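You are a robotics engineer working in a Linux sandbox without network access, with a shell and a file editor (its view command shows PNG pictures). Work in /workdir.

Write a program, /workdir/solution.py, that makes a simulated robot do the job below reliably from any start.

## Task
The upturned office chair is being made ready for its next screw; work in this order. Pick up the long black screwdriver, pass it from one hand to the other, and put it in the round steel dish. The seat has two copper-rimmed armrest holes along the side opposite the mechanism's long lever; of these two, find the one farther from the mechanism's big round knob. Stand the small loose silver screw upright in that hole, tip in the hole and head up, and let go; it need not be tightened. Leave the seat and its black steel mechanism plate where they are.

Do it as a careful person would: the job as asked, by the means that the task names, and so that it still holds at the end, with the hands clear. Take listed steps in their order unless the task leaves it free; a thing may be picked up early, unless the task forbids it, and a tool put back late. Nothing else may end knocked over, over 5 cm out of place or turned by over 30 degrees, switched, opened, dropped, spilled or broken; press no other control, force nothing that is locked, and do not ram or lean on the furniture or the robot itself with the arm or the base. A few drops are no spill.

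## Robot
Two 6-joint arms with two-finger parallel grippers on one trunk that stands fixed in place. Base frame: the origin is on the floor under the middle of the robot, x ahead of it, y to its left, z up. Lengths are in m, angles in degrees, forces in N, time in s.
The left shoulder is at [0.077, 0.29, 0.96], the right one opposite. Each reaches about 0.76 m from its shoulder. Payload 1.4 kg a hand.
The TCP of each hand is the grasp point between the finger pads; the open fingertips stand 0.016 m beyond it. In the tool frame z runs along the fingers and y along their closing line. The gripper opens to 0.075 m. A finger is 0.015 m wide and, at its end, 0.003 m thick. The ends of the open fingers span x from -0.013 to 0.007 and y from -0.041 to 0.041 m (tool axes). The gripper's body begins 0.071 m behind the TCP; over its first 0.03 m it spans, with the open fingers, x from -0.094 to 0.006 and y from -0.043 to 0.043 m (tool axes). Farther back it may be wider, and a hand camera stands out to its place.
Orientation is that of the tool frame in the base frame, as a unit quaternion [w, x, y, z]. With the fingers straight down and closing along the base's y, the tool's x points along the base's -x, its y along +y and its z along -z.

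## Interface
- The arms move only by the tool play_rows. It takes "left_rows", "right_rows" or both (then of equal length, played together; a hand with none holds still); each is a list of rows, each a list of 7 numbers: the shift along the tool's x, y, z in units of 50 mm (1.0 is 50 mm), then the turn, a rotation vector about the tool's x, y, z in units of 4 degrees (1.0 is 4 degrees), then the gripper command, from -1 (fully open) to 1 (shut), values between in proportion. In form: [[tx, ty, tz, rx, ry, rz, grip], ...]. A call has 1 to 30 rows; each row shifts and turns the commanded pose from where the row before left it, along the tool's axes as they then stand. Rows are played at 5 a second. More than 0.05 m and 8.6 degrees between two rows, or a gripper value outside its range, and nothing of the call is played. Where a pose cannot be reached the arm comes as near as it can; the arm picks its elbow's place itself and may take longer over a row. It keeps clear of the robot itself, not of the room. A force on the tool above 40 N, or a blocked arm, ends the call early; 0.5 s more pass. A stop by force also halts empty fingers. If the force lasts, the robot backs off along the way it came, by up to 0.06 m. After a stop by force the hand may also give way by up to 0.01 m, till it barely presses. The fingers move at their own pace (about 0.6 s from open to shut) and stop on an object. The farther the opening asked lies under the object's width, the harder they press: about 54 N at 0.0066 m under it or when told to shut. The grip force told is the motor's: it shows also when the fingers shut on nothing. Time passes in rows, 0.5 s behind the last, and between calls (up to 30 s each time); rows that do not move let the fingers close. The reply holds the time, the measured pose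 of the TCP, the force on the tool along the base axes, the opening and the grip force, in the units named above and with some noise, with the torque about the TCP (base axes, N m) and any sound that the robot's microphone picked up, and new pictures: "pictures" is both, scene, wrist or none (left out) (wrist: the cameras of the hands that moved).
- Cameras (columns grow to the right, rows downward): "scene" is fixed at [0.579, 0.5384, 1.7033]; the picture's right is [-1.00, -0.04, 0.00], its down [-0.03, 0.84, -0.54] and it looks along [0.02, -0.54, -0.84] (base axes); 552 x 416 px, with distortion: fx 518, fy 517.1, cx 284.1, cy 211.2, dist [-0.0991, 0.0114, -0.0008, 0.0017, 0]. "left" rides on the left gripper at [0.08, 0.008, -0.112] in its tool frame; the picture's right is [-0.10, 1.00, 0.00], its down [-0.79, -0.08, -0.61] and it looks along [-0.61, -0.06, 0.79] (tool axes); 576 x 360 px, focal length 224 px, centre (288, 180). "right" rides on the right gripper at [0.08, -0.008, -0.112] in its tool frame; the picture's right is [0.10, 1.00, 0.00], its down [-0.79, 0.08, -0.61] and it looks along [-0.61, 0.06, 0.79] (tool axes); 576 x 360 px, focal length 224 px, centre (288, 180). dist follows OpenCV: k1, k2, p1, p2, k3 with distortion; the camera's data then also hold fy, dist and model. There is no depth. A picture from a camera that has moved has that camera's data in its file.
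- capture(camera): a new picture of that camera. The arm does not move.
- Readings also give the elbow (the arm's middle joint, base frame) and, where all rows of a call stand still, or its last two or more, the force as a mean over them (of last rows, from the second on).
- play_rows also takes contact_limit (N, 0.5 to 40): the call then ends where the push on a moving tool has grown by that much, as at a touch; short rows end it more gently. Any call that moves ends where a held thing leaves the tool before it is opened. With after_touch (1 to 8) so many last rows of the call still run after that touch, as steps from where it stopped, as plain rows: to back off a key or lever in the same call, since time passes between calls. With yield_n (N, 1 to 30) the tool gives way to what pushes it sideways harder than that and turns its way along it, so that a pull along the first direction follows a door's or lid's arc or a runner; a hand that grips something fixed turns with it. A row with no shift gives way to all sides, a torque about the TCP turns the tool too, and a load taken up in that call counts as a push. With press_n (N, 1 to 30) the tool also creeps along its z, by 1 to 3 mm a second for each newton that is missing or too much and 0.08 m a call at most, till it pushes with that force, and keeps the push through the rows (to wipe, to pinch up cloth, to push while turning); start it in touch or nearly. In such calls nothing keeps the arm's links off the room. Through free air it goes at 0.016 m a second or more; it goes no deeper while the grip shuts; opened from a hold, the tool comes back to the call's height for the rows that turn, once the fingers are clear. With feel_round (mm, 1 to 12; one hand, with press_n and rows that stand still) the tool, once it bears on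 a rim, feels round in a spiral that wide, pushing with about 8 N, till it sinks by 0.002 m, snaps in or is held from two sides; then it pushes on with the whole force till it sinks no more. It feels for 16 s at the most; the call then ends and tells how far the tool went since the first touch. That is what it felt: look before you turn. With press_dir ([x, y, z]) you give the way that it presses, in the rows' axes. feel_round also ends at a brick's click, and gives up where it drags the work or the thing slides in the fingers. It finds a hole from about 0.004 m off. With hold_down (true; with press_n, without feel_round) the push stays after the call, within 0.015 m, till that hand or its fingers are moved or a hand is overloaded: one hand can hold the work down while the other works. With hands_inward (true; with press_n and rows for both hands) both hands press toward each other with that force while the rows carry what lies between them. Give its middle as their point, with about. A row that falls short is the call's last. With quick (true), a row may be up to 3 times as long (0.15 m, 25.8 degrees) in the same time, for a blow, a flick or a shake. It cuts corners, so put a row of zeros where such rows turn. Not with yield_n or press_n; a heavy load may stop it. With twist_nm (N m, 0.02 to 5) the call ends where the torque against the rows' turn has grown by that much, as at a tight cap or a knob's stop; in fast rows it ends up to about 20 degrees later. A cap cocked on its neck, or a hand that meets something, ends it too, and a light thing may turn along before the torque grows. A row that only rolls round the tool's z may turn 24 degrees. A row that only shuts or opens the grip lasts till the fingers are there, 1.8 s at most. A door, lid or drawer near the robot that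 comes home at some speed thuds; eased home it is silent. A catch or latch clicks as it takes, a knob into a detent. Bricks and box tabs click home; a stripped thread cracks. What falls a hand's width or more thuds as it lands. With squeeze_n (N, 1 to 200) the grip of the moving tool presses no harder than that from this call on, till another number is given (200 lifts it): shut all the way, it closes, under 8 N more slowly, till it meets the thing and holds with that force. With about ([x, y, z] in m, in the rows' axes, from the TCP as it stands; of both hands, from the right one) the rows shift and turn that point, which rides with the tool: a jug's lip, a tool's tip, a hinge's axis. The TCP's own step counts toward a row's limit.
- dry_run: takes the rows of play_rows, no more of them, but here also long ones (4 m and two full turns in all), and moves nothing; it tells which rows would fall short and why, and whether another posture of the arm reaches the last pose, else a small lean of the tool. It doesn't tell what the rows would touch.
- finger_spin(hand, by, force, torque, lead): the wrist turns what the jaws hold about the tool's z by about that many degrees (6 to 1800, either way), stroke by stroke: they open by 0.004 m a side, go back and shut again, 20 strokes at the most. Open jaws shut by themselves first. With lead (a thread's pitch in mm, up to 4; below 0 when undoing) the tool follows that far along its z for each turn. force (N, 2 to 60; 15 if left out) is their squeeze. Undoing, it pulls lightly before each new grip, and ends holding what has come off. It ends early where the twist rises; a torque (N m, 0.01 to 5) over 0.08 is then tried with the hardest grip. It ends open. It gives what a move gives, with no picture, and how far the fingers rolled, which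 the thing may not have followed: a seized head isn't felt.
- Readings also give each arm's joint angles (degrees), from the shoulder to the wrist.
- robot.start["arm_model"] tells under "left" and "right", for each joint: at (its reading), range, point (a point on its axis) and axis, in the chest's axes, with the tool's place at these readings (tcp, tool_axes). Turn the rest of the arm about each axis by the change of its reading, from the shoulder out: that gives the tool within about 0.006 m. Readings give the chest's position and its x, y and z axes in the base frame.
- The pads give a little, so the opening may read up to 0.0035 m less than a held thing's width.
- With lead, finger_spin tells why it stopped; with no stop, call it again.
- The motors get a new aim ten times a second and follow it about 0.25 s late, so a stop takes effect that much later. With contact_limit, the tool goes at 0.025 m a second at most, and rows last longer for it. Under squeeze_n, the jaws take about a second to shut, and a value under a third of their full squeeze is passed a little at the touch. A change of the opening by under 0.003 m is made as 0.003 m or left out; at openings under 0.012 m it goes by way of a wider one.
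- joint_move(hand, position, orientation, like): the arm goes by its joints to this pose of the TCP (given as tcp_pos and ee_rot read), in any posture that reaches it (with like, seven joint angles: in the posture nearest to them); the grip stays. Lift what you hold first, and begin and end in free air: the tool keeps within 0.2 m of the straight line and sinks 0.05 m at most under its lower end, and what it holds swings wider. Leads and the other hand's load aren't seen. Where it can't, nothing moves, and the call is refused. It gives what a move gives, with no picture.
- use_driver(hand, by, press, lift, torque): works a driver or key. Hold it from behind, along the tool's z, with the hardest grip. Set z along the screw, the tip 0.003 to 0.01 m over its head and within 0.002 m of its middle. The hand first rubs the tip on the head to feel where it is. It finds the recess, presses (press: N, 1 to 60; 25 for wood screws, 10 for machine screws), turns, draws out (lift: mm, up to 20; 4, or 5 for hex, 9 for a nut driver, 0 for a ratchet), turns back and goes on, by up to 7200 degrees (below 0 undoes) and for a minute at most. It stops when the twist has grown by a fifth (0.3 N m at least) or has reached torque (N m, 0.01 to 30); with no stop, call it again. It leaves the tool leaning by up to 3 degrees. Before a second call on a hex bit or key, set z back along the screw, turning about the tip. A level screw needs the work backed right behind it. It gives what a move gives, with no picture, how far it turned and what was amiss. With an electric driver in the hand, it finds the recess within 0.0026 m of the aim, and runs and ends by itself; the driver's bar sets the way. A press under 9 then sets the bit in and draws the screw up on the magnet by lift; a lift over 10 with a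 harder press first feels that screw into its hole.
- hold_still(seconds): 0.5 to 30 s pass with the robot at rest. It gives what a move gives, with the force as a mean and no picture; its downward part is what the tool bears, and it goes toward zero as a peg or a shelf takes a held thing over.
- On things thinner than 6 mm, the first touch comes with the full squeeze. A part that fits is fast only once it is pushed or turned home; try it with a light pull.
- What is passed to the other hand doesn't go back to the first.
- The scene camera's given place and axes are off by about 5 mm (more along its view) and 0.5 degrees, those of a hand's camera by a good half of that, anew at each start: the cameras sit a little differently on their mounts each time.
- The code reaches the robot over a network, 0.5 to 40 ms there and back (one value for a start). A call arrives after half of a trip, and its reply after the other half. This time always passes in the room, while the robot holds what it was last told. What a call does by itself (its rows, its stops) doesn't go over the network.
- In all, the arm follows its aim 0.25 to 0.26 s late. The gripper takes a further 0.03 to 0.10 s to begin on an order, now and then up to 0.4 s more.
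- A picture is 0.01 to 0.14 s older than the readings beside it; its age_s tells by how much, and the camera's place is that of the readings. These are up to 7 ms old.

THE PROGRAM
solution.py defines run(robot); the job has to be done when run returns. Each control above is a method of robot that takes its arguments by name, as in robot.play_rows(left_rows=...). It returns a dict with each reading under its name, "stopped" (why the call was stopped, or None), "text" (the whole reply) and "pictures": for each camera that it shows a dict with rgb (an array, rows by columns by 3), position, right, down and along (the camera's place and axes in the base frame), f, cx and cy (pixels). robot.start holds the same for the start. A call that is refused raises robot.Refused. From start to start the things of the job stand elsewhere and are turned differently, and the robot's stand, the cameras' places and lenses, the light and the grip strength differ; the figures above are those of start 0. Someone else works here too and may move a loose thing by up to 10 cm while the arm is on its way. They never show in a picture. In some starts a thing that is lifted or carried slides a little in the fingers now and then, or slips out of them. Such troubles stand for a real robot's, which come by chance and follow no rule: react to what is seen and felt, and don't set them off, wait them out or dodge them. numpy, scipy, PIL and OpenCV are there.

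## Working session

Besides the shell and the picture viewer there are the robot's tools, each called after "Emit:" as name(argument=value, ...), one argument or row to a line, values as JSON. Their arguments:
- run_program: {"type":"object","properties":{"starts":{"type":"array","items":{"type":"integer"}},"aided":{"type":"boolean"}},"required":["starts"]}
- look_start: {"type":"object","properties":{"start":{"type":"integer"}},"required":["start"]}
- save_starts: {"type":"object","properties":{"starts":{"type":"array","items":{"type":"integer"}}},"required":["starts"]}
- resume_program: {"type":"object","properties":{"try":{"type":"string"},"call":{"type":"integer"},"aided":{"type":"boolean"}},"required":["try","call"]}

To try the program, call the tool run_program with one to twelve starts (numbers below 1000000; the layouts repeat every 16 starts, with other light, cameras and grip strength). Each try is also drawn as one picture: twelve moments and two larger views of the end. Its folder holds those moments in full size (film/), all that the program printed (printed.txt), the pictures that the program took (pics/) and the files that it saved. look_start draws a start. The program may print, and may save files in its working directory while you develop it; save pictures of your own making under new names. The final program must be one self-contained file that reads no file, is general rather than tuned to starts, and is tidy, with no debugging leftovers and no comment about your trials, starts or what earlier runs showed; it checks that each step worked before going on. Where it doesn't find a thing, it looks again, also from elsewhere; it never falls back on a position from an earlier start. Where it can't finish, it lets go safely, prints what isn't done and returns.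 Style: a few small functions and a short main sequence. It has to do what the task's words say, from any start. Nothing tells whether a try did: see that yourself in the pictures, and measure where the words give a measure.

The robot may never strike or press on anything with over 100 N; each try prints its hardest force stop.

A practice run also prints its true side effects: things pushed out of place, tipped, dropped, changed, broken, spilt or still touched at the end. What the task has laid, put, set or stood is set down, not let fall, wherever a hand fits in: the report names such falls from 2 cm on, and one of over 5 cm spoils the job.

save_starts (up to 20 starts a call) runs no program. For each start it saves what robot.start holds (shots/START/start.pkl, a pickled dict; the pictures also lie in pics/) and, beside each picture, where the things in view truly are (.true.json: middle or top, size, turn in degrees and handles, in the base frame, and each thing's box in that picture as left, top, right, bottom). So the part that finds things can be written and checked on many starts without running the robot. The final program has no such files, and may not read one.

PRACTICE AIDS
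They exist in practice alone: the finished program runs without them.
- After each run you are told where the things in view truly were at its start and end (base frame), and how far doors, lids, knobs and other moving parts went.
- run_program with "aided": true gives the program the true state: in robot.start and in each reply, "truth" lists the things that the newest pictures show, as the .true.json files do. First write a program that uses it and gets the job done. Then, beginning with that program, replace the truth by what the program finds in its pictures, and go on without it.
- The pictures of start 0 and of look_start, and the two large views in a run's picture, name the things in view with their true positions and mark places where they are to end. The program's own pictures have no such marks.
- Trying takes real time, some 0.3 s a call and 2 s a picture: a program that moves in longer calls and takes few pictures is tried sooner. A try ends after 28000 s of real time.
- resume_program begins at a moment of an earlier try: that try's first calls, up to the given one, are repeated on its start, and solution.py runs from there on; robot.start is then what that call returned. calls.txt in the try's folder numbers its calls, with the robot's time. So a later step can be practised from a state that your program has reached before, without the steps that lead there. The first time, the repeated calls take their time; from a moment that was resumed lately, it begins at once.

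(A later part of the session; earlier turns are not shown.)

Emit:
run_program(
  starts=[259,260,261,262,263,264,265,266,267,268,269,270],
  aided=false,
)

```text
start 259: the program ran to its end; ended at 242 s after 115 calls; force stops 0; side effects: none; picture: runs/043_start259/film.png
truly, at the start (base frame, m): black screwdriver middle [0.651, -0.23, 0.831], turned -84.0 degrees; screw dish middle [0.676, 0.076, 0.772], turned 8.0 degrees; loose screw middle [0.708, -0.069, 0.83], turned -165.0 degrees; chair seat middle [0.793, -0.28, 0.788], turned -90.0 degrees; chair mechanism middle [0.786, -0.269, 0.84], turned -90.0 degrees
truly, at the end (base frame, m): black screwdriver middle [0.64, 0.085, 0.791], turned -19.0 degrees; screw dish middle [0.676, 0.076, 0.772], turned 8.0 degrees; loose screw middle [0.599, -0.182, 0.826], turned -180.0 degrees; chair seat middle [0.793, -0.28, 0.788], turned -90.0 degrees; chair mechanism middle [0.786, -0.269, 0.84], turned -90.0 degrees; leverless-side knob-end plate screw middle [0.711, -0.374, 0.824], turned 90.0 degrees; tilt tension knob middle [0.783, -0.347, 0.912], turned to 720.0 degrees (shut 0.0, open 1800.0); tilt housing middle [0.785, -0.288, 0.877], turned to -0.0 degrees (shut 0.0, open 12.0); leverless-side knobless-end plate screw middle [0.711, -0.164, 0.824], turned 90.0 degrees; cream curtain cloth middle [0.813, 0.45, 0.751], its own corners [[0.551, 0.65, 0.714], [0.544, 0.279, 0.744], [1.069, 0.29, 0.751], [1.093, 0.654, 0.75]], 99% lying open; gas lift middle [0.783, -0.261, 1.113], slid to 0.07 (shut 0.0, open 0.1)
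truly, parts that move: tilt tension knob turns from 0 (shut) to 1800 (open) degrees: 720 at the start, 720 to 720 on the way, 720 at the end; tilt housing turns from 0 (shut) to 12 (open) degrees: -0 at the start, -0 to -0 on the way, -0 at the end; gas lift slides from 0 (shut) to 100 (open) mm: 70 at the start, 70 to 70 on the way, 70 at the end; tilt lock slides from 0 (shut) to 12 (open) mm: 0 at the start, 0 to 0 on the way, 0 at the end; castor socket turns from 0 (shut) to 360 (open) degrees: -0 at the start, -0 to -0 on the way, -0 at the end; star base turns from 0 (shut) to 360 (open) degrees: 40 at the start, 40 to 40 on the way, 40 at the end; height lever turns from 0 (shut) to 7 (open) degrees: -0 at the start, -0 to -0 on the way, -0 at the end

start 260: the program ran to its end; ended at 249 s after 126 calls; force stops 0; side effects: none; picture: runs/043_start260/film.png
truly, at the start (base frame, m): black screwdriver middle [0.601, -0.08, 0.831], turned -84.0 degrees; screw dish middle [0.636, 0.219, 0.772], turned 1.0 degrees; loose screw middle [0.535, 0.015, 0.83], turned 164.0 degrees; chair seat middle [0.743, -0.13, 0.788], turned -90.0 degrees; chair mechanism middle [0.736, -0.119, 0.84], turned -90.0 degrees; tilt tension knob middle [0.733, -0.197, 0.912], turned to 720.0 degrees (shut 0.0, open 1800.0); tilt housing middle [0.735, -0.138, 0.877], turned to -0.0 degrees (shut 0.0, open 12.0); leverless-side knobless-end plate screw middle [0.661, -0.014, 0.824], turned 90.0 degrees; tilt lock middle [0.786, -0.112, 0.852], slid to 0.0 (shut 0.0, open 0.012); castor socket middle [0.67, 0.231, 1.229], turned to -0.0 degrees (shut 0.0, open 360.0); gas lift middle [0.733, -0.111, 1.113], slid to 0.07 (shut 0.0, open 0.1)
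truly, at the end (base frame, m): black screwdriver middle [0.602, 0.225, 0.791], turned -6.0 degrees; screw dish middle [0.636, 0.219, 0.771], turned 1.0 degrees; loose screw middle [0.549, -0.032, 0.826], turned 161.0 degrees; chair seat middle [0.743, -0.13, 0.788], turned -90.0 degrees; chair mechanism middle [0.736, -0.119, 0.84], turned -90.0 degrees; leverless-side knob-end plate screw middle [0.661, -0.224, 0.824], turned 90.0 degrees; leatherette sheet middle [0.753, 0.424, 0.75], its own corners [[0.482, 0.6, 0.738], [0.529, 0.232, 0.751], [1.01, 0.242, 0.75], [1.03, 0.62, 0.75]], 100% lying open; tilt tension knob middle [0.733, -0.197, 0.912], turned to 720.0 degrees (shut 0.0, open 1800.0); cream curtain cloth middle [0.763, 0.6, 0.751], its own corners [[0.501, 0.8, 0.714], [0.494, 0.429, 0.744], [1.019, 0.44, 0.751], [1.043, 0.804, 0.75]], 99% lying open; castor socket middle [0.67, 0.231, 1.229], turned to -0.0 degrees (shut 0.0, open 360.0); tilt housing middle [0.735, -0.138, 0.877], turned to -0.0 degrees (shut 0.0, open 12.0)
truly, parts that move: tilt tension knob turns from 0 (shut) to 1800 (open) degrees: 720 at the start, 720 to 720 on the way, 720 at the end; tilt housing turns from 0 (shut) to 12 (open) degrees: -0 at the start, -0 to -0 on the way, -0 at the end; tilt lock slides from 0 (shut) to 12 (open) mm: 0 at the start, 0 to 0 on the way, 0 at the end; castor socket turns from 0 (shut) to 360 (open) degrees: -0 at the start, -0 to -0 on the way, -0 at the end; gas lift slides from 0 (shut) to 100 (open) mm: 70 at the start, 69.9 to 70 on the way, 69.9 at the end; star base turns from 0 (shut) to 360 (open) degrees: 40 at the start, 40 to 40 on the way, 40 at the end; height lever turns from 0 (shut) to 7 (open) degrees: -0 at the start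, -0 to -0 on the way, -0 at the end

start 261: the program ran to its end; ended at 238 s after 122 calls; force stops 0; side effects: none; picture: runs/043_start261/film.png
truly, at the start (base frame, m): black screwdriver middle [0.701, -0.18, 0.831], turned -84.0 degrees; screw dish middle [0.752, 0.136, 0.772], turned 179.0 degrees; loose screw middle [0.707, -0.003, 0.83], turned -147.0 degrees; chair seat middle [0.843, -0.23, 0.788], turned -90.0 degrees; chair mechanism middle [0.836, -0.219, 0.84], turned -90.0 degrees; castor socket middle [0.488, -0.166, 1.229], turned to -0.0 degrees (shut 0.0, open 360.0)
truly, at the end (base frame, m): black screwdriver middle [0.711, 0.148, 0.792], turned -13.0 degrees; screw dish middle [0.753, 0.135, 0.772], turned 180.0 degrees; loose screw middle [0.65, -0.132, 0.826], turned -153.0 degrees; chair seat middle [0.843, -0.23, 0.788], turned -90.0 degrees; chair mechanism middle [0.836, -0.219, 0.84], turned -90.0 degrees; leverless-side knob-end plate screw middle [0.761, -0.324, 0.824], turned 90.0 degrees; castor socket middle [0.488, -0.166, 1.229], turned to -0.0 degrees (shut 0.0, open 360.0); tilt tension knob middle [0.833, -0.297, 0.912], turned to 720.0 degrees (shut 0.0, open 1800.0)
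truly, parts that move: castor socket turns from 0 (shut) to 360 (open) degrees: -0 at the start, -0 to -0 on the way, -0 at the end; tilt tension knob turns from 0 (shut) to 1800 (open) degrees: 720 at the start, 720 to 720 on the way, 720 at the end; tilt housing turns from 0 (shut) to 12 (open) degrees: -0 at the start, -0 to -0 on the way, -0 at the end; tilt lock slides from 0 (shut) to 12 (open) mm: 0 at the start, 0 to 0 on the way, 0 at the end; gas lift slides from 0 (shut) to 100 (open) mm: 70 at the start, 69.9 to 70 on the way, 69.9 at the end; castor socket turns from 0 (shut) to 360 (open) degrees: -0 at the start, -0 to -0 on the way, -0 at the end; castor socket turns from 0 (shut) to 360 (open) degrees: -0 at the start, -0 to -0 on the way, -0 at the end; star base turns from 0 (shut) to 360 (open) degrees: 40 at the start, 40 to 40 on the way, 40 at the end

start 262: the program ran to its end; ended at 244 s after 115 calls; force stops 0; side effects: none; picture: runs/043_start262/film.png
truly, at the start (base frame, m): black screwdriver middle [0.601, -0.28, 0.831], turned -84.0 degrees; screw dish middle [0.65, 0.02, 0.772], turned -90.0 degrees; loose screw middle [0.639, -0.135, 0.83], turned -2.0 degrees; chair seat middle [0.743, -0.33, 0.788], turned -90.0 degrees; chair mechanism middle [0.736, -0.319, 0.84], turned -90.0 degrees; castor socket middle [0.388, -0.266, 1.229], turned to -0.0 degrees (shut 0.0, open 360.0)
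truly, at the end (base frame, m): black screwdriver middle [0.613, 0.037, 0.792], turned -25.0 degrees; screw dish middle [0.651, 0.02, 0.771], turned -90.0 degrees; loose screw middle [0.549, -0.232, 0.826], turned 21.0 degrees; chair seat middle [0.743, -0.33, 0.788], turned -90.0 degrees; chair mechanism middle [0.736, -0.319, 0.84], turned -90.0 degrees; leverless-side knob-end plate screw middle [0.661, -0.424, 0.824], turned 90.0 degrees; tilt tension knob middle [0.733, -0.397, 0.912], turned to 720.0 degrees (shut 0.0, open 1800.0); tilt housing middle [0.735, -0.338, 0.877], turned to -0.0 degrees (shut 0.0, open 12.0); castor socket middle [0.388, -0.266, 1.229], turned to -0.0 degrees (shut 0.0, open 360.0); leverless-side knobless-end plate screw middle [0.661, -0.214, 0.824], turned 90.0 degrees; gas lift middle [0.733, -0.311, 1.113], slid to 0.0699 (shut 0.0, open 0.1); cream curtain cloth middle [0.763, 0.4, 0.751], its own corners [[0.501, 0.6, 0.714], [0.494, 0.229, 0.744], [1.019, 0.24, 0.751], [1.043, 0.604, 0.75]], 99% lying open; tilt lock middle [0.786, -0.312, 0.852], slid to 0.0 (shut 0.0, open 0.012); lever-side knob-end plate screw middle [0.811, -0.424, 0.818], turned -91.0 degrees; star base middle [0.733, -0.311, 1.191], turned to 40.0 degrees (shut 0.0, open 360.0); leatherette sheet middle [0.753, 0.224, 0.75], its own corners [[0.482, 0.4, 0.738], [0.529, 0.032, 0.751], [1.01, 0.042, 0.75], [1.03, 0.42, 0.75]], 100% lying open
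truly, parts that move: castor socket turns from 0 (shut) to 360 (open) degrees: -0 at the start, -0 to -0 on the way, -0 at the end; tilt tension knob turns from 0 (shut) to 1800 (open) degrees: 720 at the start, 720 to 720 on the way, 720 at the end; tilt housing turns from 0 (shut) to 12 (open) degrees: -0 at the start, -0 to -0 on the way, -0 at the end; gas lift slides from 0 (shut) to 100 (open) mm: 70 at the start, 69.9 to 70 on the way, 69.9 at the end; tilt lock slides from 0 (shut) to 12 (open) mm: 0 at the start, 0 to 0 on the way, 0 at the end; star base turns from 0 (shut) to 360 (open) degrees: 40 at the start, 40 to 40 on the way, 40 at the end; castor socket turns from 0 (shut) to 360 (open) degrees: -0 at the start, -0 to -0 on the way, -0 at the end; castor socket turns from 0 (shut) to 360 (open) degrees: -0 at the start, -0 to -0 on the way, -0 at the end

start 263: the program ran to its end; ended at 231 s after 105 calls; force stops 0; side effects: none; picture: runs/043_start263/film.png
truly, at the start (base frame, m): black screwdriver middle [0.601, -0.23, 0.831], turned -84.0 degrees; screw dish middle [0.65, 0.07, 0.772], turned -90.0 degrees; loose screw middle [0.66, -0.079, 0.83], turned -141.0 degrees; chair seat middle [0.743, -0.28, 0.788], turned -90.0 degrees; chair mechanism middle [0.736, -0.269, 0.84], turned -90.0 degrees
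truly, at the end (base frame, m): black screwdriver middle [0.608, 0.085, 0.792], turned -19.0 degrees; screw dish middle [0.65, 0.07, 0.771], turned -90.0 degrees; loose screw middle [0.549, -0.182, 0.826], turned -122.0 degrees; chair seat middle [0.743, -0.28, 0.788], turned -90.0 degrees; chair mechanism middle [0.736, -0.269, 0.84], turned -90.0 degrees; leverless-side knob-end plate screw middle [0.661, -0.374, 0.824], turned 90.0 degrees; tilt tension knob middle [0.733, -0.347, 0.912], turned to 720.0 degrees (shut 0.0, open 1800.0); tilt housing middle [0.735, -0.288, 0.877], turned to -0.0 degrees (shut 0.0, open 12.0); leverless-side knobless-end plate screw middle [0.661, -0.164, 0.824], turned 90.0 degrees; cream curtain cloth middle [0.763, 0.45, 0.751], its own corners [[0.501, 0.65, 0.714], [0.494, 0.279, 0.744], [1.019, 0.29, 0.751], [1.043, 0.654, 0.75]], 99% lying open; gas lift middle [0.733, -0.261, 1.113], slid to 0.07 (shut 0.0, open 0.1); leatherette sheet middle [0.753, 0.274, 0.75], its own corners [[0.482, 0.45, 0.738], [0.529, 0.082, 0.751], [1.01, 0.092, 0.75], [1.03, 0.47, 0.75]], 100% lying open; tilt lock middle [0.786, -0.262, 0.852], slid to 0.0 (shut 0.0, open 0.012); star base middle [0.733, -0.261, 1.191], turned to 40.0 degrees (shut 0.0, open 360.0)
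truly, parts that move: tilt tension knob turns from 0 (shut) to 1800 (open) degrees: 720 at the start, 720 to 720 on the way, 720 at the end; tilt housing turns from 0 (shut) to 12 (open) degrees: -0 at the start, -0 to -0 on the way, -0 at the end; gas lift slides from 0 (shut) to 100 (open) mm: 70 at the start, 70 to 70 on the way, 70 at the end; tilt lock slides from 0 (shut) to 12 (open) mm: 0 at the start, 0 to 0 on the way, 0 at the end; star base turns from 0 (shut) to 360 (open) degrees: 40 at the start, 40 to 40 on the way, 40 at the end; castor socket turns from 0 (shut) to 360 (open) degrees: -0 at the start, -0 to -0 on the way, -0 at the end; height lever turns from 0 (shut) to 7 (open) degrees: -0 at the start, -0 to -0 on the way, -0 at the end

start 264: the program ran to its end; ended at 333 s after 165 calls; force stops 0; side effects: none; picture: runs/043_start264/film.png
truly, at the start (base frame, m): black screwdriver middle [0.601, -0.13, 0.831], turned -84.0 degrees; screw dish middle [0.598, 0.183, 0.772], turned -172.0 degrees; loose screw middle [0.695, 0.016, 0.83], turned 56.0 degrees; chair seat middle [0.743, -0.18, 0.788], turned -90.0 degrees; chair mechanism middle [0.736, -0.169, 0.84], turned -90.0 degrees; castor socket middle [0.388, -0.116, 1.229], turned to -0.0 degrees (shut 0.0, open 360.0); castor socket middle [0.67, 0.181, 1.229], turned to -0.0 degrees (shut 0.0, open 360.0)
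truly, at the end (base frame, m): black screwdriver middle [0.559, 0.19, 0.792], turned -13.0 degrees; screw dish middle [0.598, 0.183, 0.772], turned -172.0 degrees; loose screw middle [0.549, -0.082, 0.826], turned 66.0 degrees; chair seat middle [0.743, -0.18, 0.788], turned -90.0 degrees; chair mechanism middle [0.736, -0.169, 0.84], turned -90.0 degrees; leverless-side knob-end plate screw middle [0.661, -0.274, 0.824], turned 90.0 degrees; tilt tension knob middle [0.733, -0.247, 0.912], turned to 720.0 degrees (shut 0.0, open 1800.0); leatherette sheet middle [0.753, 0.374, 0.75], its own corners [[0.481, 0.55, 0.738], [0.529, 0.182, 0.75], [1.01, 0.192, 0.75], [1.03, 0.57, 0.75]], 100% lying open; cream curtain cloth middle [0.763, 0.55, 0.751], its own corners [[0.5, 0.75, 0.714], [0.494, 0.379, 0.744], [1.019, 0.39, 0.751], [1.043, 0.755, 0.75]], 99% lying open; tilt housing middle [0.735, -0.188, 0.877], turned to -0.0 degrees (shut 0.0, open 12.0); lever-side knob-end plate screw middle [0.811, -0.274, 0.818], turned -91.0 degrees; castor socket middle [0.388, -0.116, 1.229], turned to -0.0 degrees (shut 0.0, open 360.0)
truly, parts that move: castor socket turns from 0 (shut) to 360 (open) degrees: -0 at the start, -0 to -0 on the way, -0 at the end; castor socket turns from 0 (shut) to 360 (open) degrees: -0 at the start, -0 to -0 on the way, -0 at the end; tilt tension knob turns from 0 (shut) to 1800 (open) degrees: 720 at the start, 720 to 720 on the way, 720 at the end; tilt housing turns from 0 (shut) to 12 (open) degrees: -0 at the start, -0 to -0 on the way, -0 at the end; castor socket turns from 0 (shut) to 360 (open) degrees: -0 at the start, -0 to -0 on the way, -0 at the end; tilt lock slides from 0 (shut) to 12 (open) mm: 0 at the start, 0 to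 0 on the way, 0 at the end; gas lift slides from 0 (shut) to 100 (open) mm: 70 at the start, 69.9 to 70 on the way, 69.9 at the end; star base turns from 0 (shut) to 360 (open) degrees: 40 at the start, 40 to 40 on the way, 40 at the end

start 265: the program ran to its end; ended at 233 s after 113 calls; force stops 0; side effects: none; picture: runs/043_start265/film.png
truly, at the start (base frame, m): black screwdriver middle [0.601, -0.13, 0.831], turned -84.0 degrees; screw dish middle [0.65, 0.17, 0.772], turned -90.0 degrees; loose screw middle [0.59, -0.01, 0.83], turned -90.0 degrees; chair seat middle [0.743, -0.18, 0.788], turned -90.0 degrees; chair mechanism middle [0.736, -0.169, 0.84], turned -90.0 degrees; castor socket middle [0.388, -0.116, 1.229], turned to -0.0 degrees (shut 0.0, open 360.0); castor socket middle [0.67, 0.181, 1.229], turned to -0.0 degrees (shut 0.0, open 360.0)
truly, at the end (base frame, m): black screwdriver middle [0.618, 0.172, 0.79], turned -14.0 degrees; screw dish middle [0.65, 0.17, 0.771], turned -90.0 degrees; loose screw middle [0.549, -0.082, 0.826], turned -100.0 degrees; chair seat middle [0.743, -0.18, 0.788], turned -90.0 degrees; chair mechanism middle [0.736, -0.169, 0.84], turned -90.0 degrees; leverless-side knob-end plate screw middle [0.661, -0.274, 0.824], turned 90.0 degrees; tilt tension knob middle [0.733, -0.247, 0.912], turned to 720.0 degrees (shut 0.0, open 1800.0); leatherette sheet middle [0.753, 0.374, 0.75], its own corners [[0.482, 0.55, 0.738], [0.529, 0.182, 0.751], [1.01, 0.192, 0.75], [1.03, 0.57, 0.75]], 100% lying open; cream curtain cloth middle [0.763, 0.55, 0.751], its own corners [[0.501, 0.75, 0.714], [0.494, 0.379, 0.744], [1.019, 0.39, 0.751], [1.043, 0.754, 0.75]], 99% lying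 open; tilt housing middle [0.735, -0.188, 0.877], turned to -0.0 degrees (shut 0.0, open 12.0); lever-side knob-end plate screw middle [0.811, -0.274, 0.818], turned -91.0 degrees; castor socket middle [0.388, -0.116, 1.229], turned to -0.0 degrees (shut 0.0, open 360.0)
truly, parts that move: castor socket turns from 0 (shut) to 360 (open) degrees: -0 at the start, -0 to -0 on the way, -0 at the end; castor socket turns from 0 (shut) to 360 (open) degrees: -0 at the start, -0 to -0 on the way, -0 at the end; tilt tension knob turns from 0 (shut) to 1800 (open) degrees: 720 at the start, 720 to 720 on the way, 720 at the end; tilt housing turns from 0 (shut) to 12 (open) degrees: -0 at the start, -0 to -0 on the way, -0 at the end; castor socket turns from 0 (shut) to 360 (open) degrees: -0 at the start, -0 to -0 on the way, -0 at the end; tilt lock slides from 0 (shut) to 12 (open) mm: 0 at the start, 0 to 0 on the way, 0 at the end; gas lift slides from 0 (shut) to 100 (open) mm: 70 at the start, 70 to 70 on the way, 70 at the end; star base turns from 0 (shut) to 360 (open) degrees: 40 at the start, 40 to 40 on the way, 40 at the end

start 266: the program ran to its end; ended at 232 s after 115 calls; force stops 0; side effects: none; picture: runs/043_start266/film.png
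truly, at the start (base frame, m): black screwdriver middle [0.651, -0.18, 0.831], turned -84.0 degrees; screw dish middle [0.654, 0.133, 0.772], turned -7.0 degrees; loose screw middle [0.595, -0.182, 0.83], turned -50.0 degrees; chair seat middle [0.793, -0.23, 0.788], turned -90.0 degrees; chair mechanism middle [0.786, -0.219, 0.84], turned -90.0 degrees
truly, at the end (base frame, m): black screwdriver middle [0.625, 0.142, 0.79], turned -12.0 degrees; screw dish middle [0.654, 0.133, 0.772], turned -7.0 degrees; loose screw middle [0.599, -0.132, 0.826], turned -55.0 degrees; chair seat middle [0.793, -0.23, 0.788], turned -90.0 degrees; chair mechanism middle [0.786, -0.219, 0.84], turned -90.0 degrees; leverless-side knob-end plate screw middle [0.711, -0.324, 0.824], turned 90.0 degrees; tilt tension knob middle [0.783, -0.297, 0.912], turned to 720.0 degrees (shut 0.0, open 1800.0); tilt housing middle [0.785, -0.238, 0.877], turned to -0.0 degrees (shut 0.0, open 12.0); cream curtain cloth middle [0.813, 0.5, 0.751], its own corners [[0.551, 0.7, 0.714], [0.544, 0.329, 0.744], [1.069, 0.34, 0.751], [1.093, 0.704, 0.75]], 99% lying open; leatherette sheet middle [0.803, 0.324, 0.75], its own corners [[0.532, 0.5, 0.738], [0.579, 0.132, 0.751], [1.06, 0.142, 0.75], [1.08, 0.52, 0.75]], 100% lying open; leverless-side knobless-end plate screw middle [0.711, -0.114, 0.824], turned 90.0 degrees
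truly, parts that move: tilt tension knob turns from 0 (shut) to 1800 (open) degrees: 720 at the start, 720 to 720 on the way, 720 at the end; tilt housing turns from 0 (shut) to 12 (open) degrees: -0 at the start, -0 to -0 on the way, -0 at the end; tilt lock slides from 0 (shut) to 12 (open) mm: 0 at the start, 0 to 0 on the way, 0 at the end; gas lift slides from 0 (shut) to 100 (open) mm: 70 at the start, 69.9 to 70 on the way, 69.9 at the end; star base turns from 0 (shut) to 360 (open) degrees: 32.2 at the start, 32.2 to 32.2 on the way, 32.2 at the end; castor socket turns from 0 (shut) to 360 (open) degrees: 0 at the start, 0 to 0 on the way, 0 at the end; height lever turns from 0 (shut) to 7 (open) degrees: -0 at the start, -0 to -0 on the way, -0 at the end

start 267: the program ran to its end; ended at 335 s after 190 calls; force stops 0; side effects: none; picture: runs/043_start267/film.png
truly, at the start (base frame, m): black screwdriver middle [0.601, -0.18, 0.831], turned -84.0 degrees; screw dish middle [0.66, 0.135, 0.772], turned -105.0 degrees; loose screw middle [0.695, -0.012, 0.83], turned -51.0 degrees; chair seat middle [0.743, -0.23, 0.788], turned -90.0 degrees; chair mechanism middle [0.736, -0.219, 0.84], turned -90.0 degrees; castor socket middle [0.388, -0.166, 1.229], turned to -0.0 degrees (shut 0.0, open 360.0); castor socket middle [0.67, 0.131, 1.229], turned to -0.0 degrees (shut 0.0, open 360.0)
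truly, at the end (base frame, m): black screwdriver middle [0.62, 0.141, 0.792], turned -16.0 degrees; screw dish middle [0.66, 0.135, 0.772], turned -105.0 degrees; loose screw middle [0.55, -0.132, 0.826], turned -58.0 degrees; chair seat middle [0.743, -0.23, 0.788], turned -90.0 degrees; chair mechanism middle [0.736, -0.219, 0.84], turned -90.0 degrees; leverless-side knob-end plate screw middle [0.661, -0.324, 0.824], turned 90.0 degrees; tilt tension knob middle [0.733, -0.297, 0.912], turned to 720.0 degrees (shut 0.0, open 1800.0); tilt housing middle [0.735, -0.238, 0.877], turned to -0.0 degrees (shut 0.0, open 12.0); cream curtain cloth middle [0.763, 0.5, 0.751], its own corners [[0.501, 0.7, 0.714], [0.494, 0.329, 0.744], [1.019, 0.34, 0.751], [1.043, 0.704, 0.75]], 99% lying open; leatherette sheet middle [0.753, 0.324, 0.75], its own corners [[0.482, 0.5, 0.738], [0.529, 0.132, 0.751], [1.01, 0.142, 0.75], [1.03, 0.52, 0.75]], 100% lying open; castor socket middle [0.388, -0.166, 1.229], turned to -0.0 degrees (shut 0.0, open 360.0); leverless-side knobless-end plate screw middle [0.661, -0.114, 0.824], turned 90.0 degrees; gas lift middle [0.733, -0.211, 1.113], slid to 0.0699 (shut 0.0, open 0.1); tilt lock middle [0.786, -0.212, 0.852], slid to 0.0 (shut 0.0, open 0.012)
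truly, parts that move: castor socket turns from 0 (shut) to 360 (open) degrees: -0 at the start, -0 to -0 on the way, -0 at the end; castor socket turns from 0 (shut) to 360 (open) degrees: -0 at the start, -0 to -0 on the way, -0 at the end; tilt tension knob turns from 0 (shut) to 1800 (open) degrees: 720 at the start, 720 to 720 on the way, 720 at the end; tilt housing turns from 0 (shut) to 12 (open) degrees: -0 at the start, -0 to -0 on the way, -0 at the end; gas lift slides from 0 (shut) to 100 (open) mm: 70 at the start, 69.9 to 70 on the way, 69.9 at the end; tilt lock slides from 0 (shut) to 12 (open) mm: 0 at the start, 0 to 0 on the way, 0 at the end; castor socket turns from 0 (shut) to 360 (open) degrees: -0 at the start, -0 to -0 on the way, -0 at the end; star base turns from 0 (shut) to 360 (open) degrees: 40 at the start, 40 to 40 on the way, 40 at the end

start 268: the program ran to its end; ended at 233 s after 105 calls; force stops 0; side effects: none; picture: runs/043_start268/film.png
truly, at the start (base frame, m): black screwdriver middle [0.601, -0.23, 0.831], turned -84.0 degrees; screw dish middle [0.657, 0.07, 0.772], turned -5.0 degrees; loose screw middle [0.666, -0.117, 0.83], turned -56.0 degrees; chair seat middle [0.743, -0.28, 0.788], turned -90.0 degrees; chair mechanism middle [0.736, -0.269, 0.84], turned -90.0 degrees; castor socket middle [0.388, -0.216, 1.229], turned to -0.0 degrees (shut 0.0, open 360.0)
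truly, at the end (base frame, m): black screwdriver middle [0.62, 0.085, 0.791], turned -21.0 degrees; screw dish middle [0.657, 0.07, 0.771], turned -5.0 degrees; loose screw middle [0.55, -0.182, 0.826], turned -30.0 degrees; chair seat middle [0.743, -0.28, 0.788], turned -90.0 degrees; chair mechanism middle [0.736, -0.269, 0.84], turned -90.0 degrees; leverless-side knob-end plate screw middle [0.661, -0.374, 0.824], turned 90.0 degrees; tilt tension knob middle [0.733, -0.347, 0.912], turned to 720.0 degrees (shut 0.0, open 1800.0); tilt housing middle [0.735, -0.288, 0.877], turned to -0.0 degrees (shut 0.0, open 12.0); castor socket middle [0.388, -0.216, 1.229], turned to -0.0 degrees (shut 0.0, open 360.0); leverless-side knobless-end plate screw middle [0.661, -0.164, 0.824], turned 90.0 degrees; cream curtain cloth middle [0.763, 0.45, 0.751], its own corners [[0.501, 0.65, 0.714], [0.494, 0.279, 0.744], [1.019, 0.29, 0.751], [1.043, 0.654, 0.75]], 99% lying open; gas lift middle [0.733, -0.261, 1.113], slid to 0.07 (shut 0.0, open 0.1); tilt lock middle [0.786, -0.262, 0.852], slid to 0.0 (shut 0.0, open 0.012); leatherette sheet middle [0.753, 0.274, 0.75], its own corners [[0.482, 0.45, 0.738], [0.529, 0.082, 0.751], [1.01, 0.092, 0.75], [1.03, 0.47, 0.75]], 100% lying open; star base middle [0.733, -0.261, 1.191], turned to 40.0 degrees (shut 0.0, open 360.0)
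truly, parts that move: castor socket turns from 0 (shut) to 360 (open) degrees: -0 at the start, -0 to -0 on the way, -0 at the end; tilt tension knob turns from 0 (shut) to 1800 (open) degrees: 720 at the start, 720 to 720 on the way, 720 at the end; tilt housing turns from 0 (shut) to 12 (open) degrees: -0 at the start, -0 to -0 on the way, -0 at the end; tilt lock slides from 0 (shut) to 12 (open) mm: 0 at the start, 0 to 0 on the way, 0 at the end; gas lift slides from 0 (shut) to 100 (open) mm: 70 at the start, 70 to 70 on the way, 70 at the end; star base turns from 0 (shut) to 360 (open) degrees: 40 at the start, 40 to 40 on the way, 40 at the end; castor socket turns from 0 (shut) to 360 (open) degrees: -0 at the start, -0 to -0 on the way, -0 at the end; castor socket turns from 0 (shut) to 360 (open) degrees: -0 at the start, -0 to -0 on the way, -0 at the end

start 269: the program ran to its end; ended at 228 s after 107 calls; force stops 0; side effects: none; picture: runs/043_start269/film.png
truly, at the start (base frame, m): black screwdriver middle [0.701, -0.08, 0.831], turned -84.0 degrees; screw dish middle [0.82, 0.237, 0.772], turned 103.0 degrees; loose screw middle [0.626, -0.073, 0.83], turned -64.0 degrees; chair seat middle [0.843, -0.13, 0.788], turned -90.0 degrees; chair mechanism middle [0.836, -0.119, 0.84], turned -90.0 degrees; castor socket middle [0.488, -0.066, 1.229], turned to -0.0 degrees (shut 0.0, open 360.0)
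truly, at the end (base frame, m): black screwdriver middle [0.782, 0.243, 0.791], turned -2.0 degrees; screw dish middle [0.82, 0.237, 0.772], turned 103.0 degrees; loose screw middle [0.649, -0.032, 0.826], turned -63.0 degrees; chair seat middle [0.843, -0.13, 0.788], turned -90.0 degrees; chair mechanism middle [0.836, -0.119, 0.84], turned -90.0 degrees; leverless-side knob-end plate screw middle [0.761, -0.224, 0.824], turned 90.0 degrees
truly, parts that move: castor socket turns from 0 (shut) to 360 (open) degrees: -0 at the start, -0 to -0 on the way, -0 at the end; tilt housing turns from 0 (shut) to 12 (open) degrees: -0 at the start, -0 to -0 on the way, -0 at the end; gas lift slides from 0 (shut) to 100 (open) mm: 70 at the start, 70 to 70 on the way, 70 at the end; tilt tension knob turns from 0 (shut) to 1800 (open) degrees: 720 at the start, 720 to 720 on the way, 720 at the end; castor socket turns from 0 (shut) to 360 (open) degrees: -0 at the start, -0 to -0 on the way, -0 at the end; castor socket turns from 0 (shut) to 360 (open) degrees: -0 at the start, -0 to -0 on the way, -0 at the end; star base turns from 0 (shut) to 360 (open) degrees: 40 at the start, 40 to 40 on the way, 40 at the end; height lever turns from 0 (shut) to 7 (open) degrees: -0 at the start, -0 to -0 on the way, -0 at the end

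start 270: the program ran to its end; ended at 226 s after 105 calls; force stops 0; side effects: none; picture: runs/043_start270/film.png
truly, at the start (base frame, m): black screwdriver middle [0.601, -0.18, 0.831], turned -84.0 degrees; screw dish middle [0.725, 0.13, 0.772], turned -90.0 degrees; loose screw middle [0.562, -0.013, 0.83], turned -94.0 degrees; chair seat middle [0.743, -0.23, 0.788], turned -90.0 degrees; chair mechanism middle [0.736, -0.219, 0.84], turned -90.0 degrees; castor socket middle [0.388, -0.166, 1.229], turned to -0.0 degrees (shut 0.0, open 360.0); castor socket middle [0.583, -0.525, 1.229], turned to -0.0 degrees (shut 0.0, open 360.0); castor socket middle [0.67, 0.131, 1.229], turned to -0.0 degrees (shut 0.0, open 360.0)
truly, at the end (base frame, m): black screwdriver middle [0.689, 0.137, 0.791], turned -17.0 degrees; screw dish middle [0.725, 0.13, 0.772], turned -90.0 degrees; loose screw middle [0.549, -0.132, 0.826], turned -105.0 degrees; chair seat middle [0.743, -0.23, 0.788], turned -90.0 degrees; chair mechanism middle [0.736, -0.219, 0.84], turned -90.0 degrees; leverless-side knob-end plate screw middle [0.661, -0.324, 0.824], turned 90.0 degrees; tilt tension knob middle [0.733, -0.297, 0.912], turned to 720.0 degrees (shut 0.0, open 1800.0); castor socket middle [0.583, -0.525, 1.229], turned to -0.0 degrees (shut 0.0, open 360.0); tilt housing middle [0.735, -0.238, 0.877], turned to -0.0 degrees (shut 0.0, open 12.0); cream curtain cloth middle [0.763, 0.5, 0.751], its own corners [[0.501, 0.7, 0.714], [0.494, 0.329, 0.744], [1.019, 0.34, 0.751], [1.043, 0.704, 0.75]], 99% lying open; leatherette sheet middle [0.753, 0.324, 0.75], its own corners [[0.482, 0.5, 0.738], [0.529, 0.132, 0.751], [1.01, 0.142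, 0.75], [1.03, 0.52, 0.75]], 100% lying open; castor socket middle [0.388, -0.166, 1.229], turned to -0.0 degrees (shut 0.0, open 360.0); leverless-side knobless-end plate screw middle [0.661, -0.114, 0.824], turned 90.0 degrees; lever-side knob-end plate screw middle [0.811, -0.324, 0.818], turned -91.0 degrees; gas lift middle [0.733, -0.211, 1.113], slid to 0.07 (shut 0.0, open 0.1); tilt lock middle [0.786, -0.212, 0.852], slid to 0.0 (shut 0.0, open 0.012)
truly, parts that move: castor socket turns from 0 (shut) to 360 (open) degrees: -0 at the start, -0 to -0 on the way, -0 at the end; castor socket turns from 0 (shut) to 360 (open) degrees: -0 at the start, -0 to -0 on the way, -0 at the end; castor socket turns from 0 (shut) to 360 (open) degrees: -0 at the start, -0 to -0 on the way, -0 at the end; tilt tension knob turns from 0 (shut) to 1800 (open) degrees: 720 at the start, 720 to 720 on the way, 720 at the end; tilt housing turns from 0 (shut) to 12 (open) degrees: -0 at the start, -0 to -0 on the way, -0 at the end; gas lift slides from 0 (shut) to 100 (open) mm: 70 at the start, 70 to 70 on the way, 70 at the end; tilt lock slides from 0 (shut) to 12 (open) mm: 0 at the start, 0 to 0 on the way, 0 at the end; star base turns from 0 (shut) to 360 (open) degrees: 40 at the start, 40 to 40 on the way, 40 at the end
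```

View /workdir/runs/043_start264/film.png

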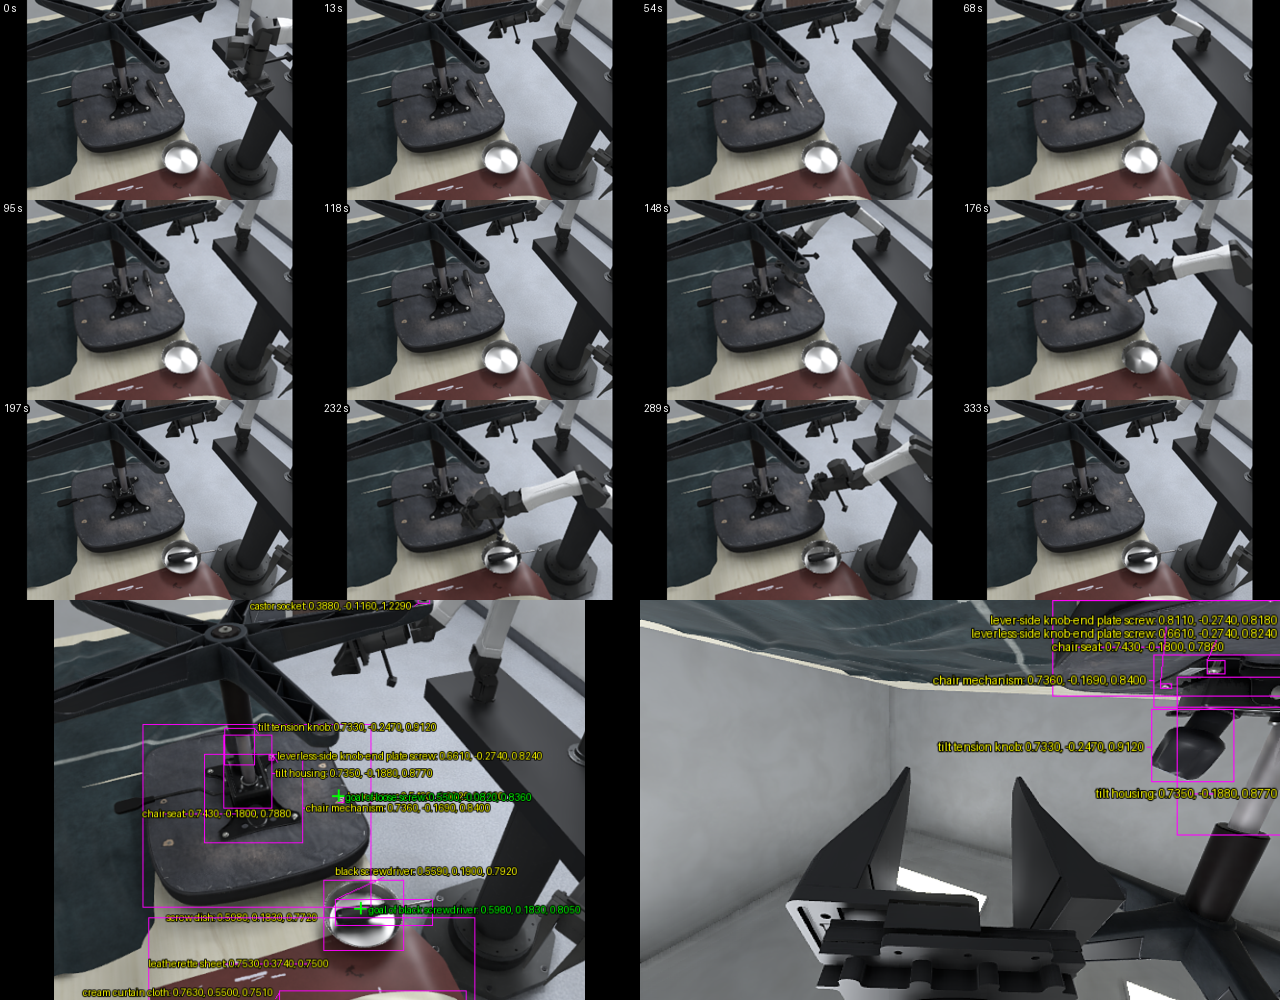

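```bash
cd /workdir && cp solution.py solution_043.py && for d in runs/043_*; do echo "$d printed:[$(cat $d/printed.txt)] pics: $(ls $d/pics | grep png | sed -E 's/^[0-9]+_(.).*/\1/' | tr -d '\n') | captures at calls: $(grep capture $d/calls.txt | cut -d' ' -f1 | tr '\n' ' ')"; done
```

```text
runs/043_start259 printed:[] pics: lrsrlsslrsrrsrsllslsslrsrrrrrrls | captures at calls: 5 6 13 24 29 41 45 53 60 115 
runs/043_start260 printed:[] pics: lrsrlsslrsrrsrsllslsslrsllllllrs | captures at calls: 5 6 13 29 33 46 50 58 65 126 
runs/043_start261 printed:[] pics: lrsrlsslrsrrsrsllslsslrsrrrrrrls | captures at calls: 5 6 13 24 28 41 45 56 63 122 
runs/043_start262 printed:[] pics: lrsrlsslrsrrsrsllslsslrsrrrrrrls | captures at calls: 5 6 13 27 31 43 47 57 64 115 
runs/043_start263 printed:[] pics: lrsrlsslrsrrsrsllslsslrsrrrrrrls | captures at calls: 5 6 13 25 29 41 45 54 61 105 
runs/043_start264 printed:[] pics: lrsrlsslrsrrslrsrrsrsllslsslrsllllllrs | captures at calls: 5 6 13 28 40 52 56 71 75 84 91 165 
runs/043_start265 printed:[] pics: lrsrlsslrsrrsrsllslsslrsllllllrs | captures at calls: 5 6 13 25 29 45 49 58 65 113 
runs/043_start266 printed:[] pics: lrsrlsslrsrrsrsllslsslrsrrrrrrls | captures at calls: 5 6 13 27 30 43 47 57 64 115 
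runs/043_start267 printed:[] pics: lrsrlsslrsrrsrsllslsslrsllllllrs | captures at calls: 5 6 13 26 30 44 48 57 64 190 
runs/043_start268 printed:[] pics: lrsrlsslrsrrsrsllslsslrsrrrrrrls | captures at calls: 5 6 13 25 29 42 46 55 62 105 
runs/043_start269 printed:[] pics: lrsrlsslrsrrsrsllslsslrsrrrrrrls | captures at calls: 5 6 13 24 28 41 45 54 61 107 
runs/043_start270 printed:[] pics: lrsrlsslrsrrsrsllslsslrsllllllrs | captures at calls: 5 6 13 25 29 41 45 53 60 105 
```

Emit:
run_program(
  starts=[271,272,273,274],
  aided=false,
)

```text
start 271: the program ran to its end; ended at 230 s after 115 calls; force stops 0; side effects: none; picture: runs/044_start271/film.png
truly, at the start (base frame, m): black screwdriver middle [0.651, -0.28, 0.831], turned -84.0 degrees; screw dish middle [0.663, 0.032, 0.772], turned -93.0 degrees; loose screw middle [0.718, -0.125, 0.83], turned -124.0 degrees; chair seat middle [0.793, -0.33, 0.788], turned -90.0 degrees; chair mechanism middle [0.786, -0.319, 0.84], turned -90.0 degrees; castor socket middle [0.438, -0.266, 1.229], turned to -0.0 degrees (shut 0.0, open 360.0)
truly, at the end (base frame, m): black screwdriver middle [0.625, 0.045, 0.791], turned -24.0 degrees; screw dish middle [0.663, 0.032, 0.772], turned -93.0 degrees; loose screw middle [0.599, -0.232, 0.826], turned -129.0 degrees; chair seat middle [0.793, -0.33, 0.788], turned -90.0 degrees; chair mechanism middle [0.786, -0.319, 0.84], turned -90.0 degrees; leverless-side knob-end plate screw middle [0.711, -0.424, 0.824], turned 90.0 degrees; castor socket middle [0.438, -0.266, 1.229], turned to -0.0 degrees (shut 0.0, open 360.0); tilt tension knob middle [0.783, -0.397, 0.912], turned to 720.0 degrees (shut 0.0, open 1800.0); tilt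 housing middle [0.785, -0.338, 0.877], turned to -0.0 degrees (shut 0.0, open 12.0); leverless-side knobless-end plate screw middle [0.711, -0.214, 0.824], turned 90.0 degrees; gas lift middle [0.783, -0.311, 1.113], slid to 0.07 (shut 0.0, open 0.1); cream curtain cloth middle [0.813, 0.4, 0.751], its own corners [[0.551, 0.6, 0.714], [0.544, 0.229, 0.744], [1.069, 0.24, 0.751], [1.093, 0.604, 0.75]], 99% lying open; tilt lock middle [0.836, -0.312, 0.852], slid to 0.0 (shut 0.0, open 0.012)
truly, parts that move: castor socket turns from 0 (shut) to 360 (open) degrees: -0 at the start, -0 to -0 on the way, -0 at the end; tilt tension knob turns from 0 (shut) to 1800 (open) degrees: 720 at the start, 720 to 720 on the way, 720 at the end; tilt housing turns from 0 (shut) to 12 (open) degrees: -0 at the start, -0 to -0 on the way, -0 at the end; gas lift slides from 0 (shut) to 100 (open) mm: 70 at the start, 70 to 70 on the way, 70 at the end; castor socket turns from 0 (shut) to 360 (open) degrees: -0 at the start, -0 to -0 on the way, -0 at the end; tilt lock slides from 0 (shut) to 12 (open) mm: 0 at the start, 0 to 0 on the way, 0 at the end; castor socket turns from 0 (shut) to 360 (open) degrees: -0 at the start, -0 to -0 on the way, -0 at the end; star base turns from 0 (shut) to 360 (open) degrees: 40 at the start, 40 to 40 on the way, 40 at the end

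start 272: the simulator could not run this start; take another

start 273: the program ran to its end; ended at 213 s after 102 calls; force stops 0; side effects: none; picture: runs/044_start273/film.png
truly, at the start (base frame, m): black screwdriver middle [0.651, -0.18, 0.831], turned -84.0 degrees; screw dish middle [0.709, 0.132, 0.772], turned 85.0 degrees; loose screw middle [0.573, -0.111, 0.83], turned 112.0 degrees; chair seat middle [0.793, -0.23, 0.788], turned -90.0 degrees; chair mechanism middle [0.786, -0.219, 0.84], turned -90.0 degrees; castor socket middle [0.438, -0.166, 1.229], turned to -0.0 degrees (shut 0.0, open 360.0)
truly, at the end (base frame, m): black screwdriver middle [0.674, 0.141, 0.791], turned -14.0 degrees; screw dish middle [0.709, 0.132, 0.772], turned 85.0 degrees; loose screw middle [0.599, -0.132, 0.826], turned 118.0 degrees; chair seat middle [0.793, -0.23, 0.788], turned -90.0 degrees; chair mechanism middle [0.786, -0.219, 0.84], turned -90.0 degrees; leverless-side knob-end plate screw middle [0.711, -0.324, 0.824], turned 90.0 degrees; tilt tension knob middle [0.783, -0.297, 0.912], turned to 720.0 degrees (shut 0.0, open 1800.0); castor socket middle [0.438, -0.166, 1.229], turned to -0.0 degrees (shut 0.0, open 360.0); tilt housing middle [0.785, -0.238, 0.877], turned to -0.0 degrees (shut 0.0, open 12.0); cream curtain cloth middle [0.813, 0.5, 0.751], its own corners [[0.551, 0.7, 0.714], [0.544, 0.329, 0.744], [1.069, 0.34, 0.751], [1.093, 0.704, 0.75]], 99% lying open; leatherette sheet middle [0.803, 0.324, 0.75], its own corners [[0.532, 0.5, 0.738], [0.579, 0.132, 0.751], [1.06, 0.142, 0.75], [1.08, 0.52, 0.75]], 100% lying open
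truly, parts that move: castor socket turns from 0 (shut) to 360 (open) degrees: -0 at the start, -0 to -0 on the way, -0 at the end; tilt tension knob turns from 0 (shut) to 1800 (open) degrees: 720 at the start, 720 to 720 on the way, 720 at the end; tilt housing turns from 0 (shut) to 12 (open) degrees: -0 at the start, -0 to -0 on the way, -0 at the end; tilt lock slides from 0 (shut) to 12 (open) mm: 0 at the start, 0 to 0 on the way, 0 at the end; gas lift slides from 0 (shut) to 100 (open) mm: 70 at the start, 70 to 70 on the way, 70 at the end; castor socket turns from 0 (shut) to 360 (open) degrees: -0 at the start, -0 to -0 on the way, -0 at the end; star base turns from 0 (shut) to 360 (open) degrees: 40 at the start, 40 to 40 on the way, 40 at the end; castor socket turns from 0 (shut) to 360 (open) degrees: -0 at the start, -0 to -0 on the way, -0 at the end

start 274: the program ran to its end; ended at 226 s after 105 calls; force stops 0; side effects: none; picture: runs/044_start274/film.png
truly, at the start (base frame, m): black screwdriver middle [0.651, -0.23, 0.831], turned -84.0 degrees; screw dish middle [0.726, 0.078, 0.772], turned 82.0 degrees; loose screw middle [0.679, -0.084, 0.83], turned -67.0 degrees; chair seat middle [0.793, -0.28, 0.788], turned -90.0 degrees; chair mechanism middle [0.786, -0.269, 0.84], turned -90.0 degrees; castor socket middle [0.438, -0.216, 1.229], turned to -0.0 degrees (shut 0.0, open 360.0)
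truly, at the end (base frame, m): black screwdriver middle [0.688, 0.089, 0.791], turned -19.0 degrees; screw dish middle [0.726, 0.078, 0.772], turned 82.0 degrees; loose screw middle [0.599, -0.182, 0.826], turned -68.0 degrees; chair seat middle [0.793, -0.28, 0.788], turned -90.0 degrees; chair mechanism middle [0.786, -0.269, 0.84], turned -90.0 degrees; leverless-side knob-end plate screw middle [0.711, -0.374, 0.824], turned 90.0 degrees; castor socket middle [0.438, -0.216, 1.229], turned to -0.0 degrees (shut 0.0, open 360.0); tilt tension knob middle [0.783, -0.347, 0.912], turned to 720.0 degrees (shut 0.0, open 1800.0); tilt housing middle [0.785, -0.288, 0.877], turned to -0.0 degrees (shut 0.0, open 12.0); leverless-side knobless-end plate screw middle [0.711, -0.164, 0.824], turned 90.0 degrees; cream curtain cloth middle [0.813, 0.45, 0.751], its own corners [[0.551, 0.65, 0.714], [0.544, 0.279, 0.744], [1.069, 0.29, 0.751], [1.093, 0.654, 0.75]], 99% lying open; gas lift middle [0.783, -0.261, 1.113], slid to 0.07 (shut 0.0, open 0.1)
truly, parts that move: castor socket turns from 0 (shut) to 360 (open) degrees: -0 at the start, -0 to -0 on the way, -0 at the end; tilt tension knob turns from 0 (shut) to 1800 (open) degrees: 720 at the start, 720 to 720 on the way, 720 at the end; tilt housing turns from 0 (shut) to 12 (open) degrees: -0 at the start, -0 to -0 on the way, -0 at the end; gas lift slides from 0 (shut) to 100 (open) mm: 70 at the start, 70 to 70 on the way, 70 at the end; tilt lock slides from 0 (shut) to 12 (open) mm: 0 at the start, 0 to 0 on the way, 0 at the end; castor socket turns from 0 (shut) to 360 (open) degrees: -0 at the start, -0 to -0 on the way, -0 at the end; castor socket turns from 0 (shut) to 360 (open) degrees: -0 at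 the start, -0 to -0 on the way, -0 at the end; star base turns from 0 (shut) to 360 (open) degrees: 40 at the start, 40 to 40 on the way, 40 at the end
```

```bash
cd /workdir && cmp solution.py solution_043.py && cmp solution.py runs/044_start274/solution.py && echo "same build" && for d in runs/044_*; do [ -d $d/pics ] && echo "$d printed:[$(cat $d/printed.txt)] pics: $(ls $d/pics | grep png | sed -E 's/^[0-9]+_(.).*/\1/' | tr -d '\n')"; done; ls -d runs/044*; ls runs/043_start267/pics | grep png | tail -11 | tr '\n' ' '; echo; ls runs/043_start270/pics | grep png | tail -11 | tr '\n' ' '; echo; timeout 540 python3 ends.py 043 044_start271 044_start273 044_start274
```

```text
same build
runs/044_start271 printed:[] pics: lrsrlsslrsrrsrsllslsslrsrrrrrrls
runs/044_start273 printed:[] pics: lrsrlsslrsrrsrsllslsslrsrrrrrrls
runs/044_start274 printed:[] pics: lrsrlsslrsrrsrsllslsslrsrrrrrrls
runs/044_start271
runs/044_start273
runs/044_start274
076_left.png 080_right.png 083_scene.png 085_left.png 088_left.png 107_left.png 109_left.png 112_left.png 217_left.png 220_right.png 223_scene.png 
070_left.png 075_right.png 077_scene.png 079_left.png 083_left.png 094_left.png 097_left.png 099_left.png 123_left.png 127_right.png 129_scene.png 
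```

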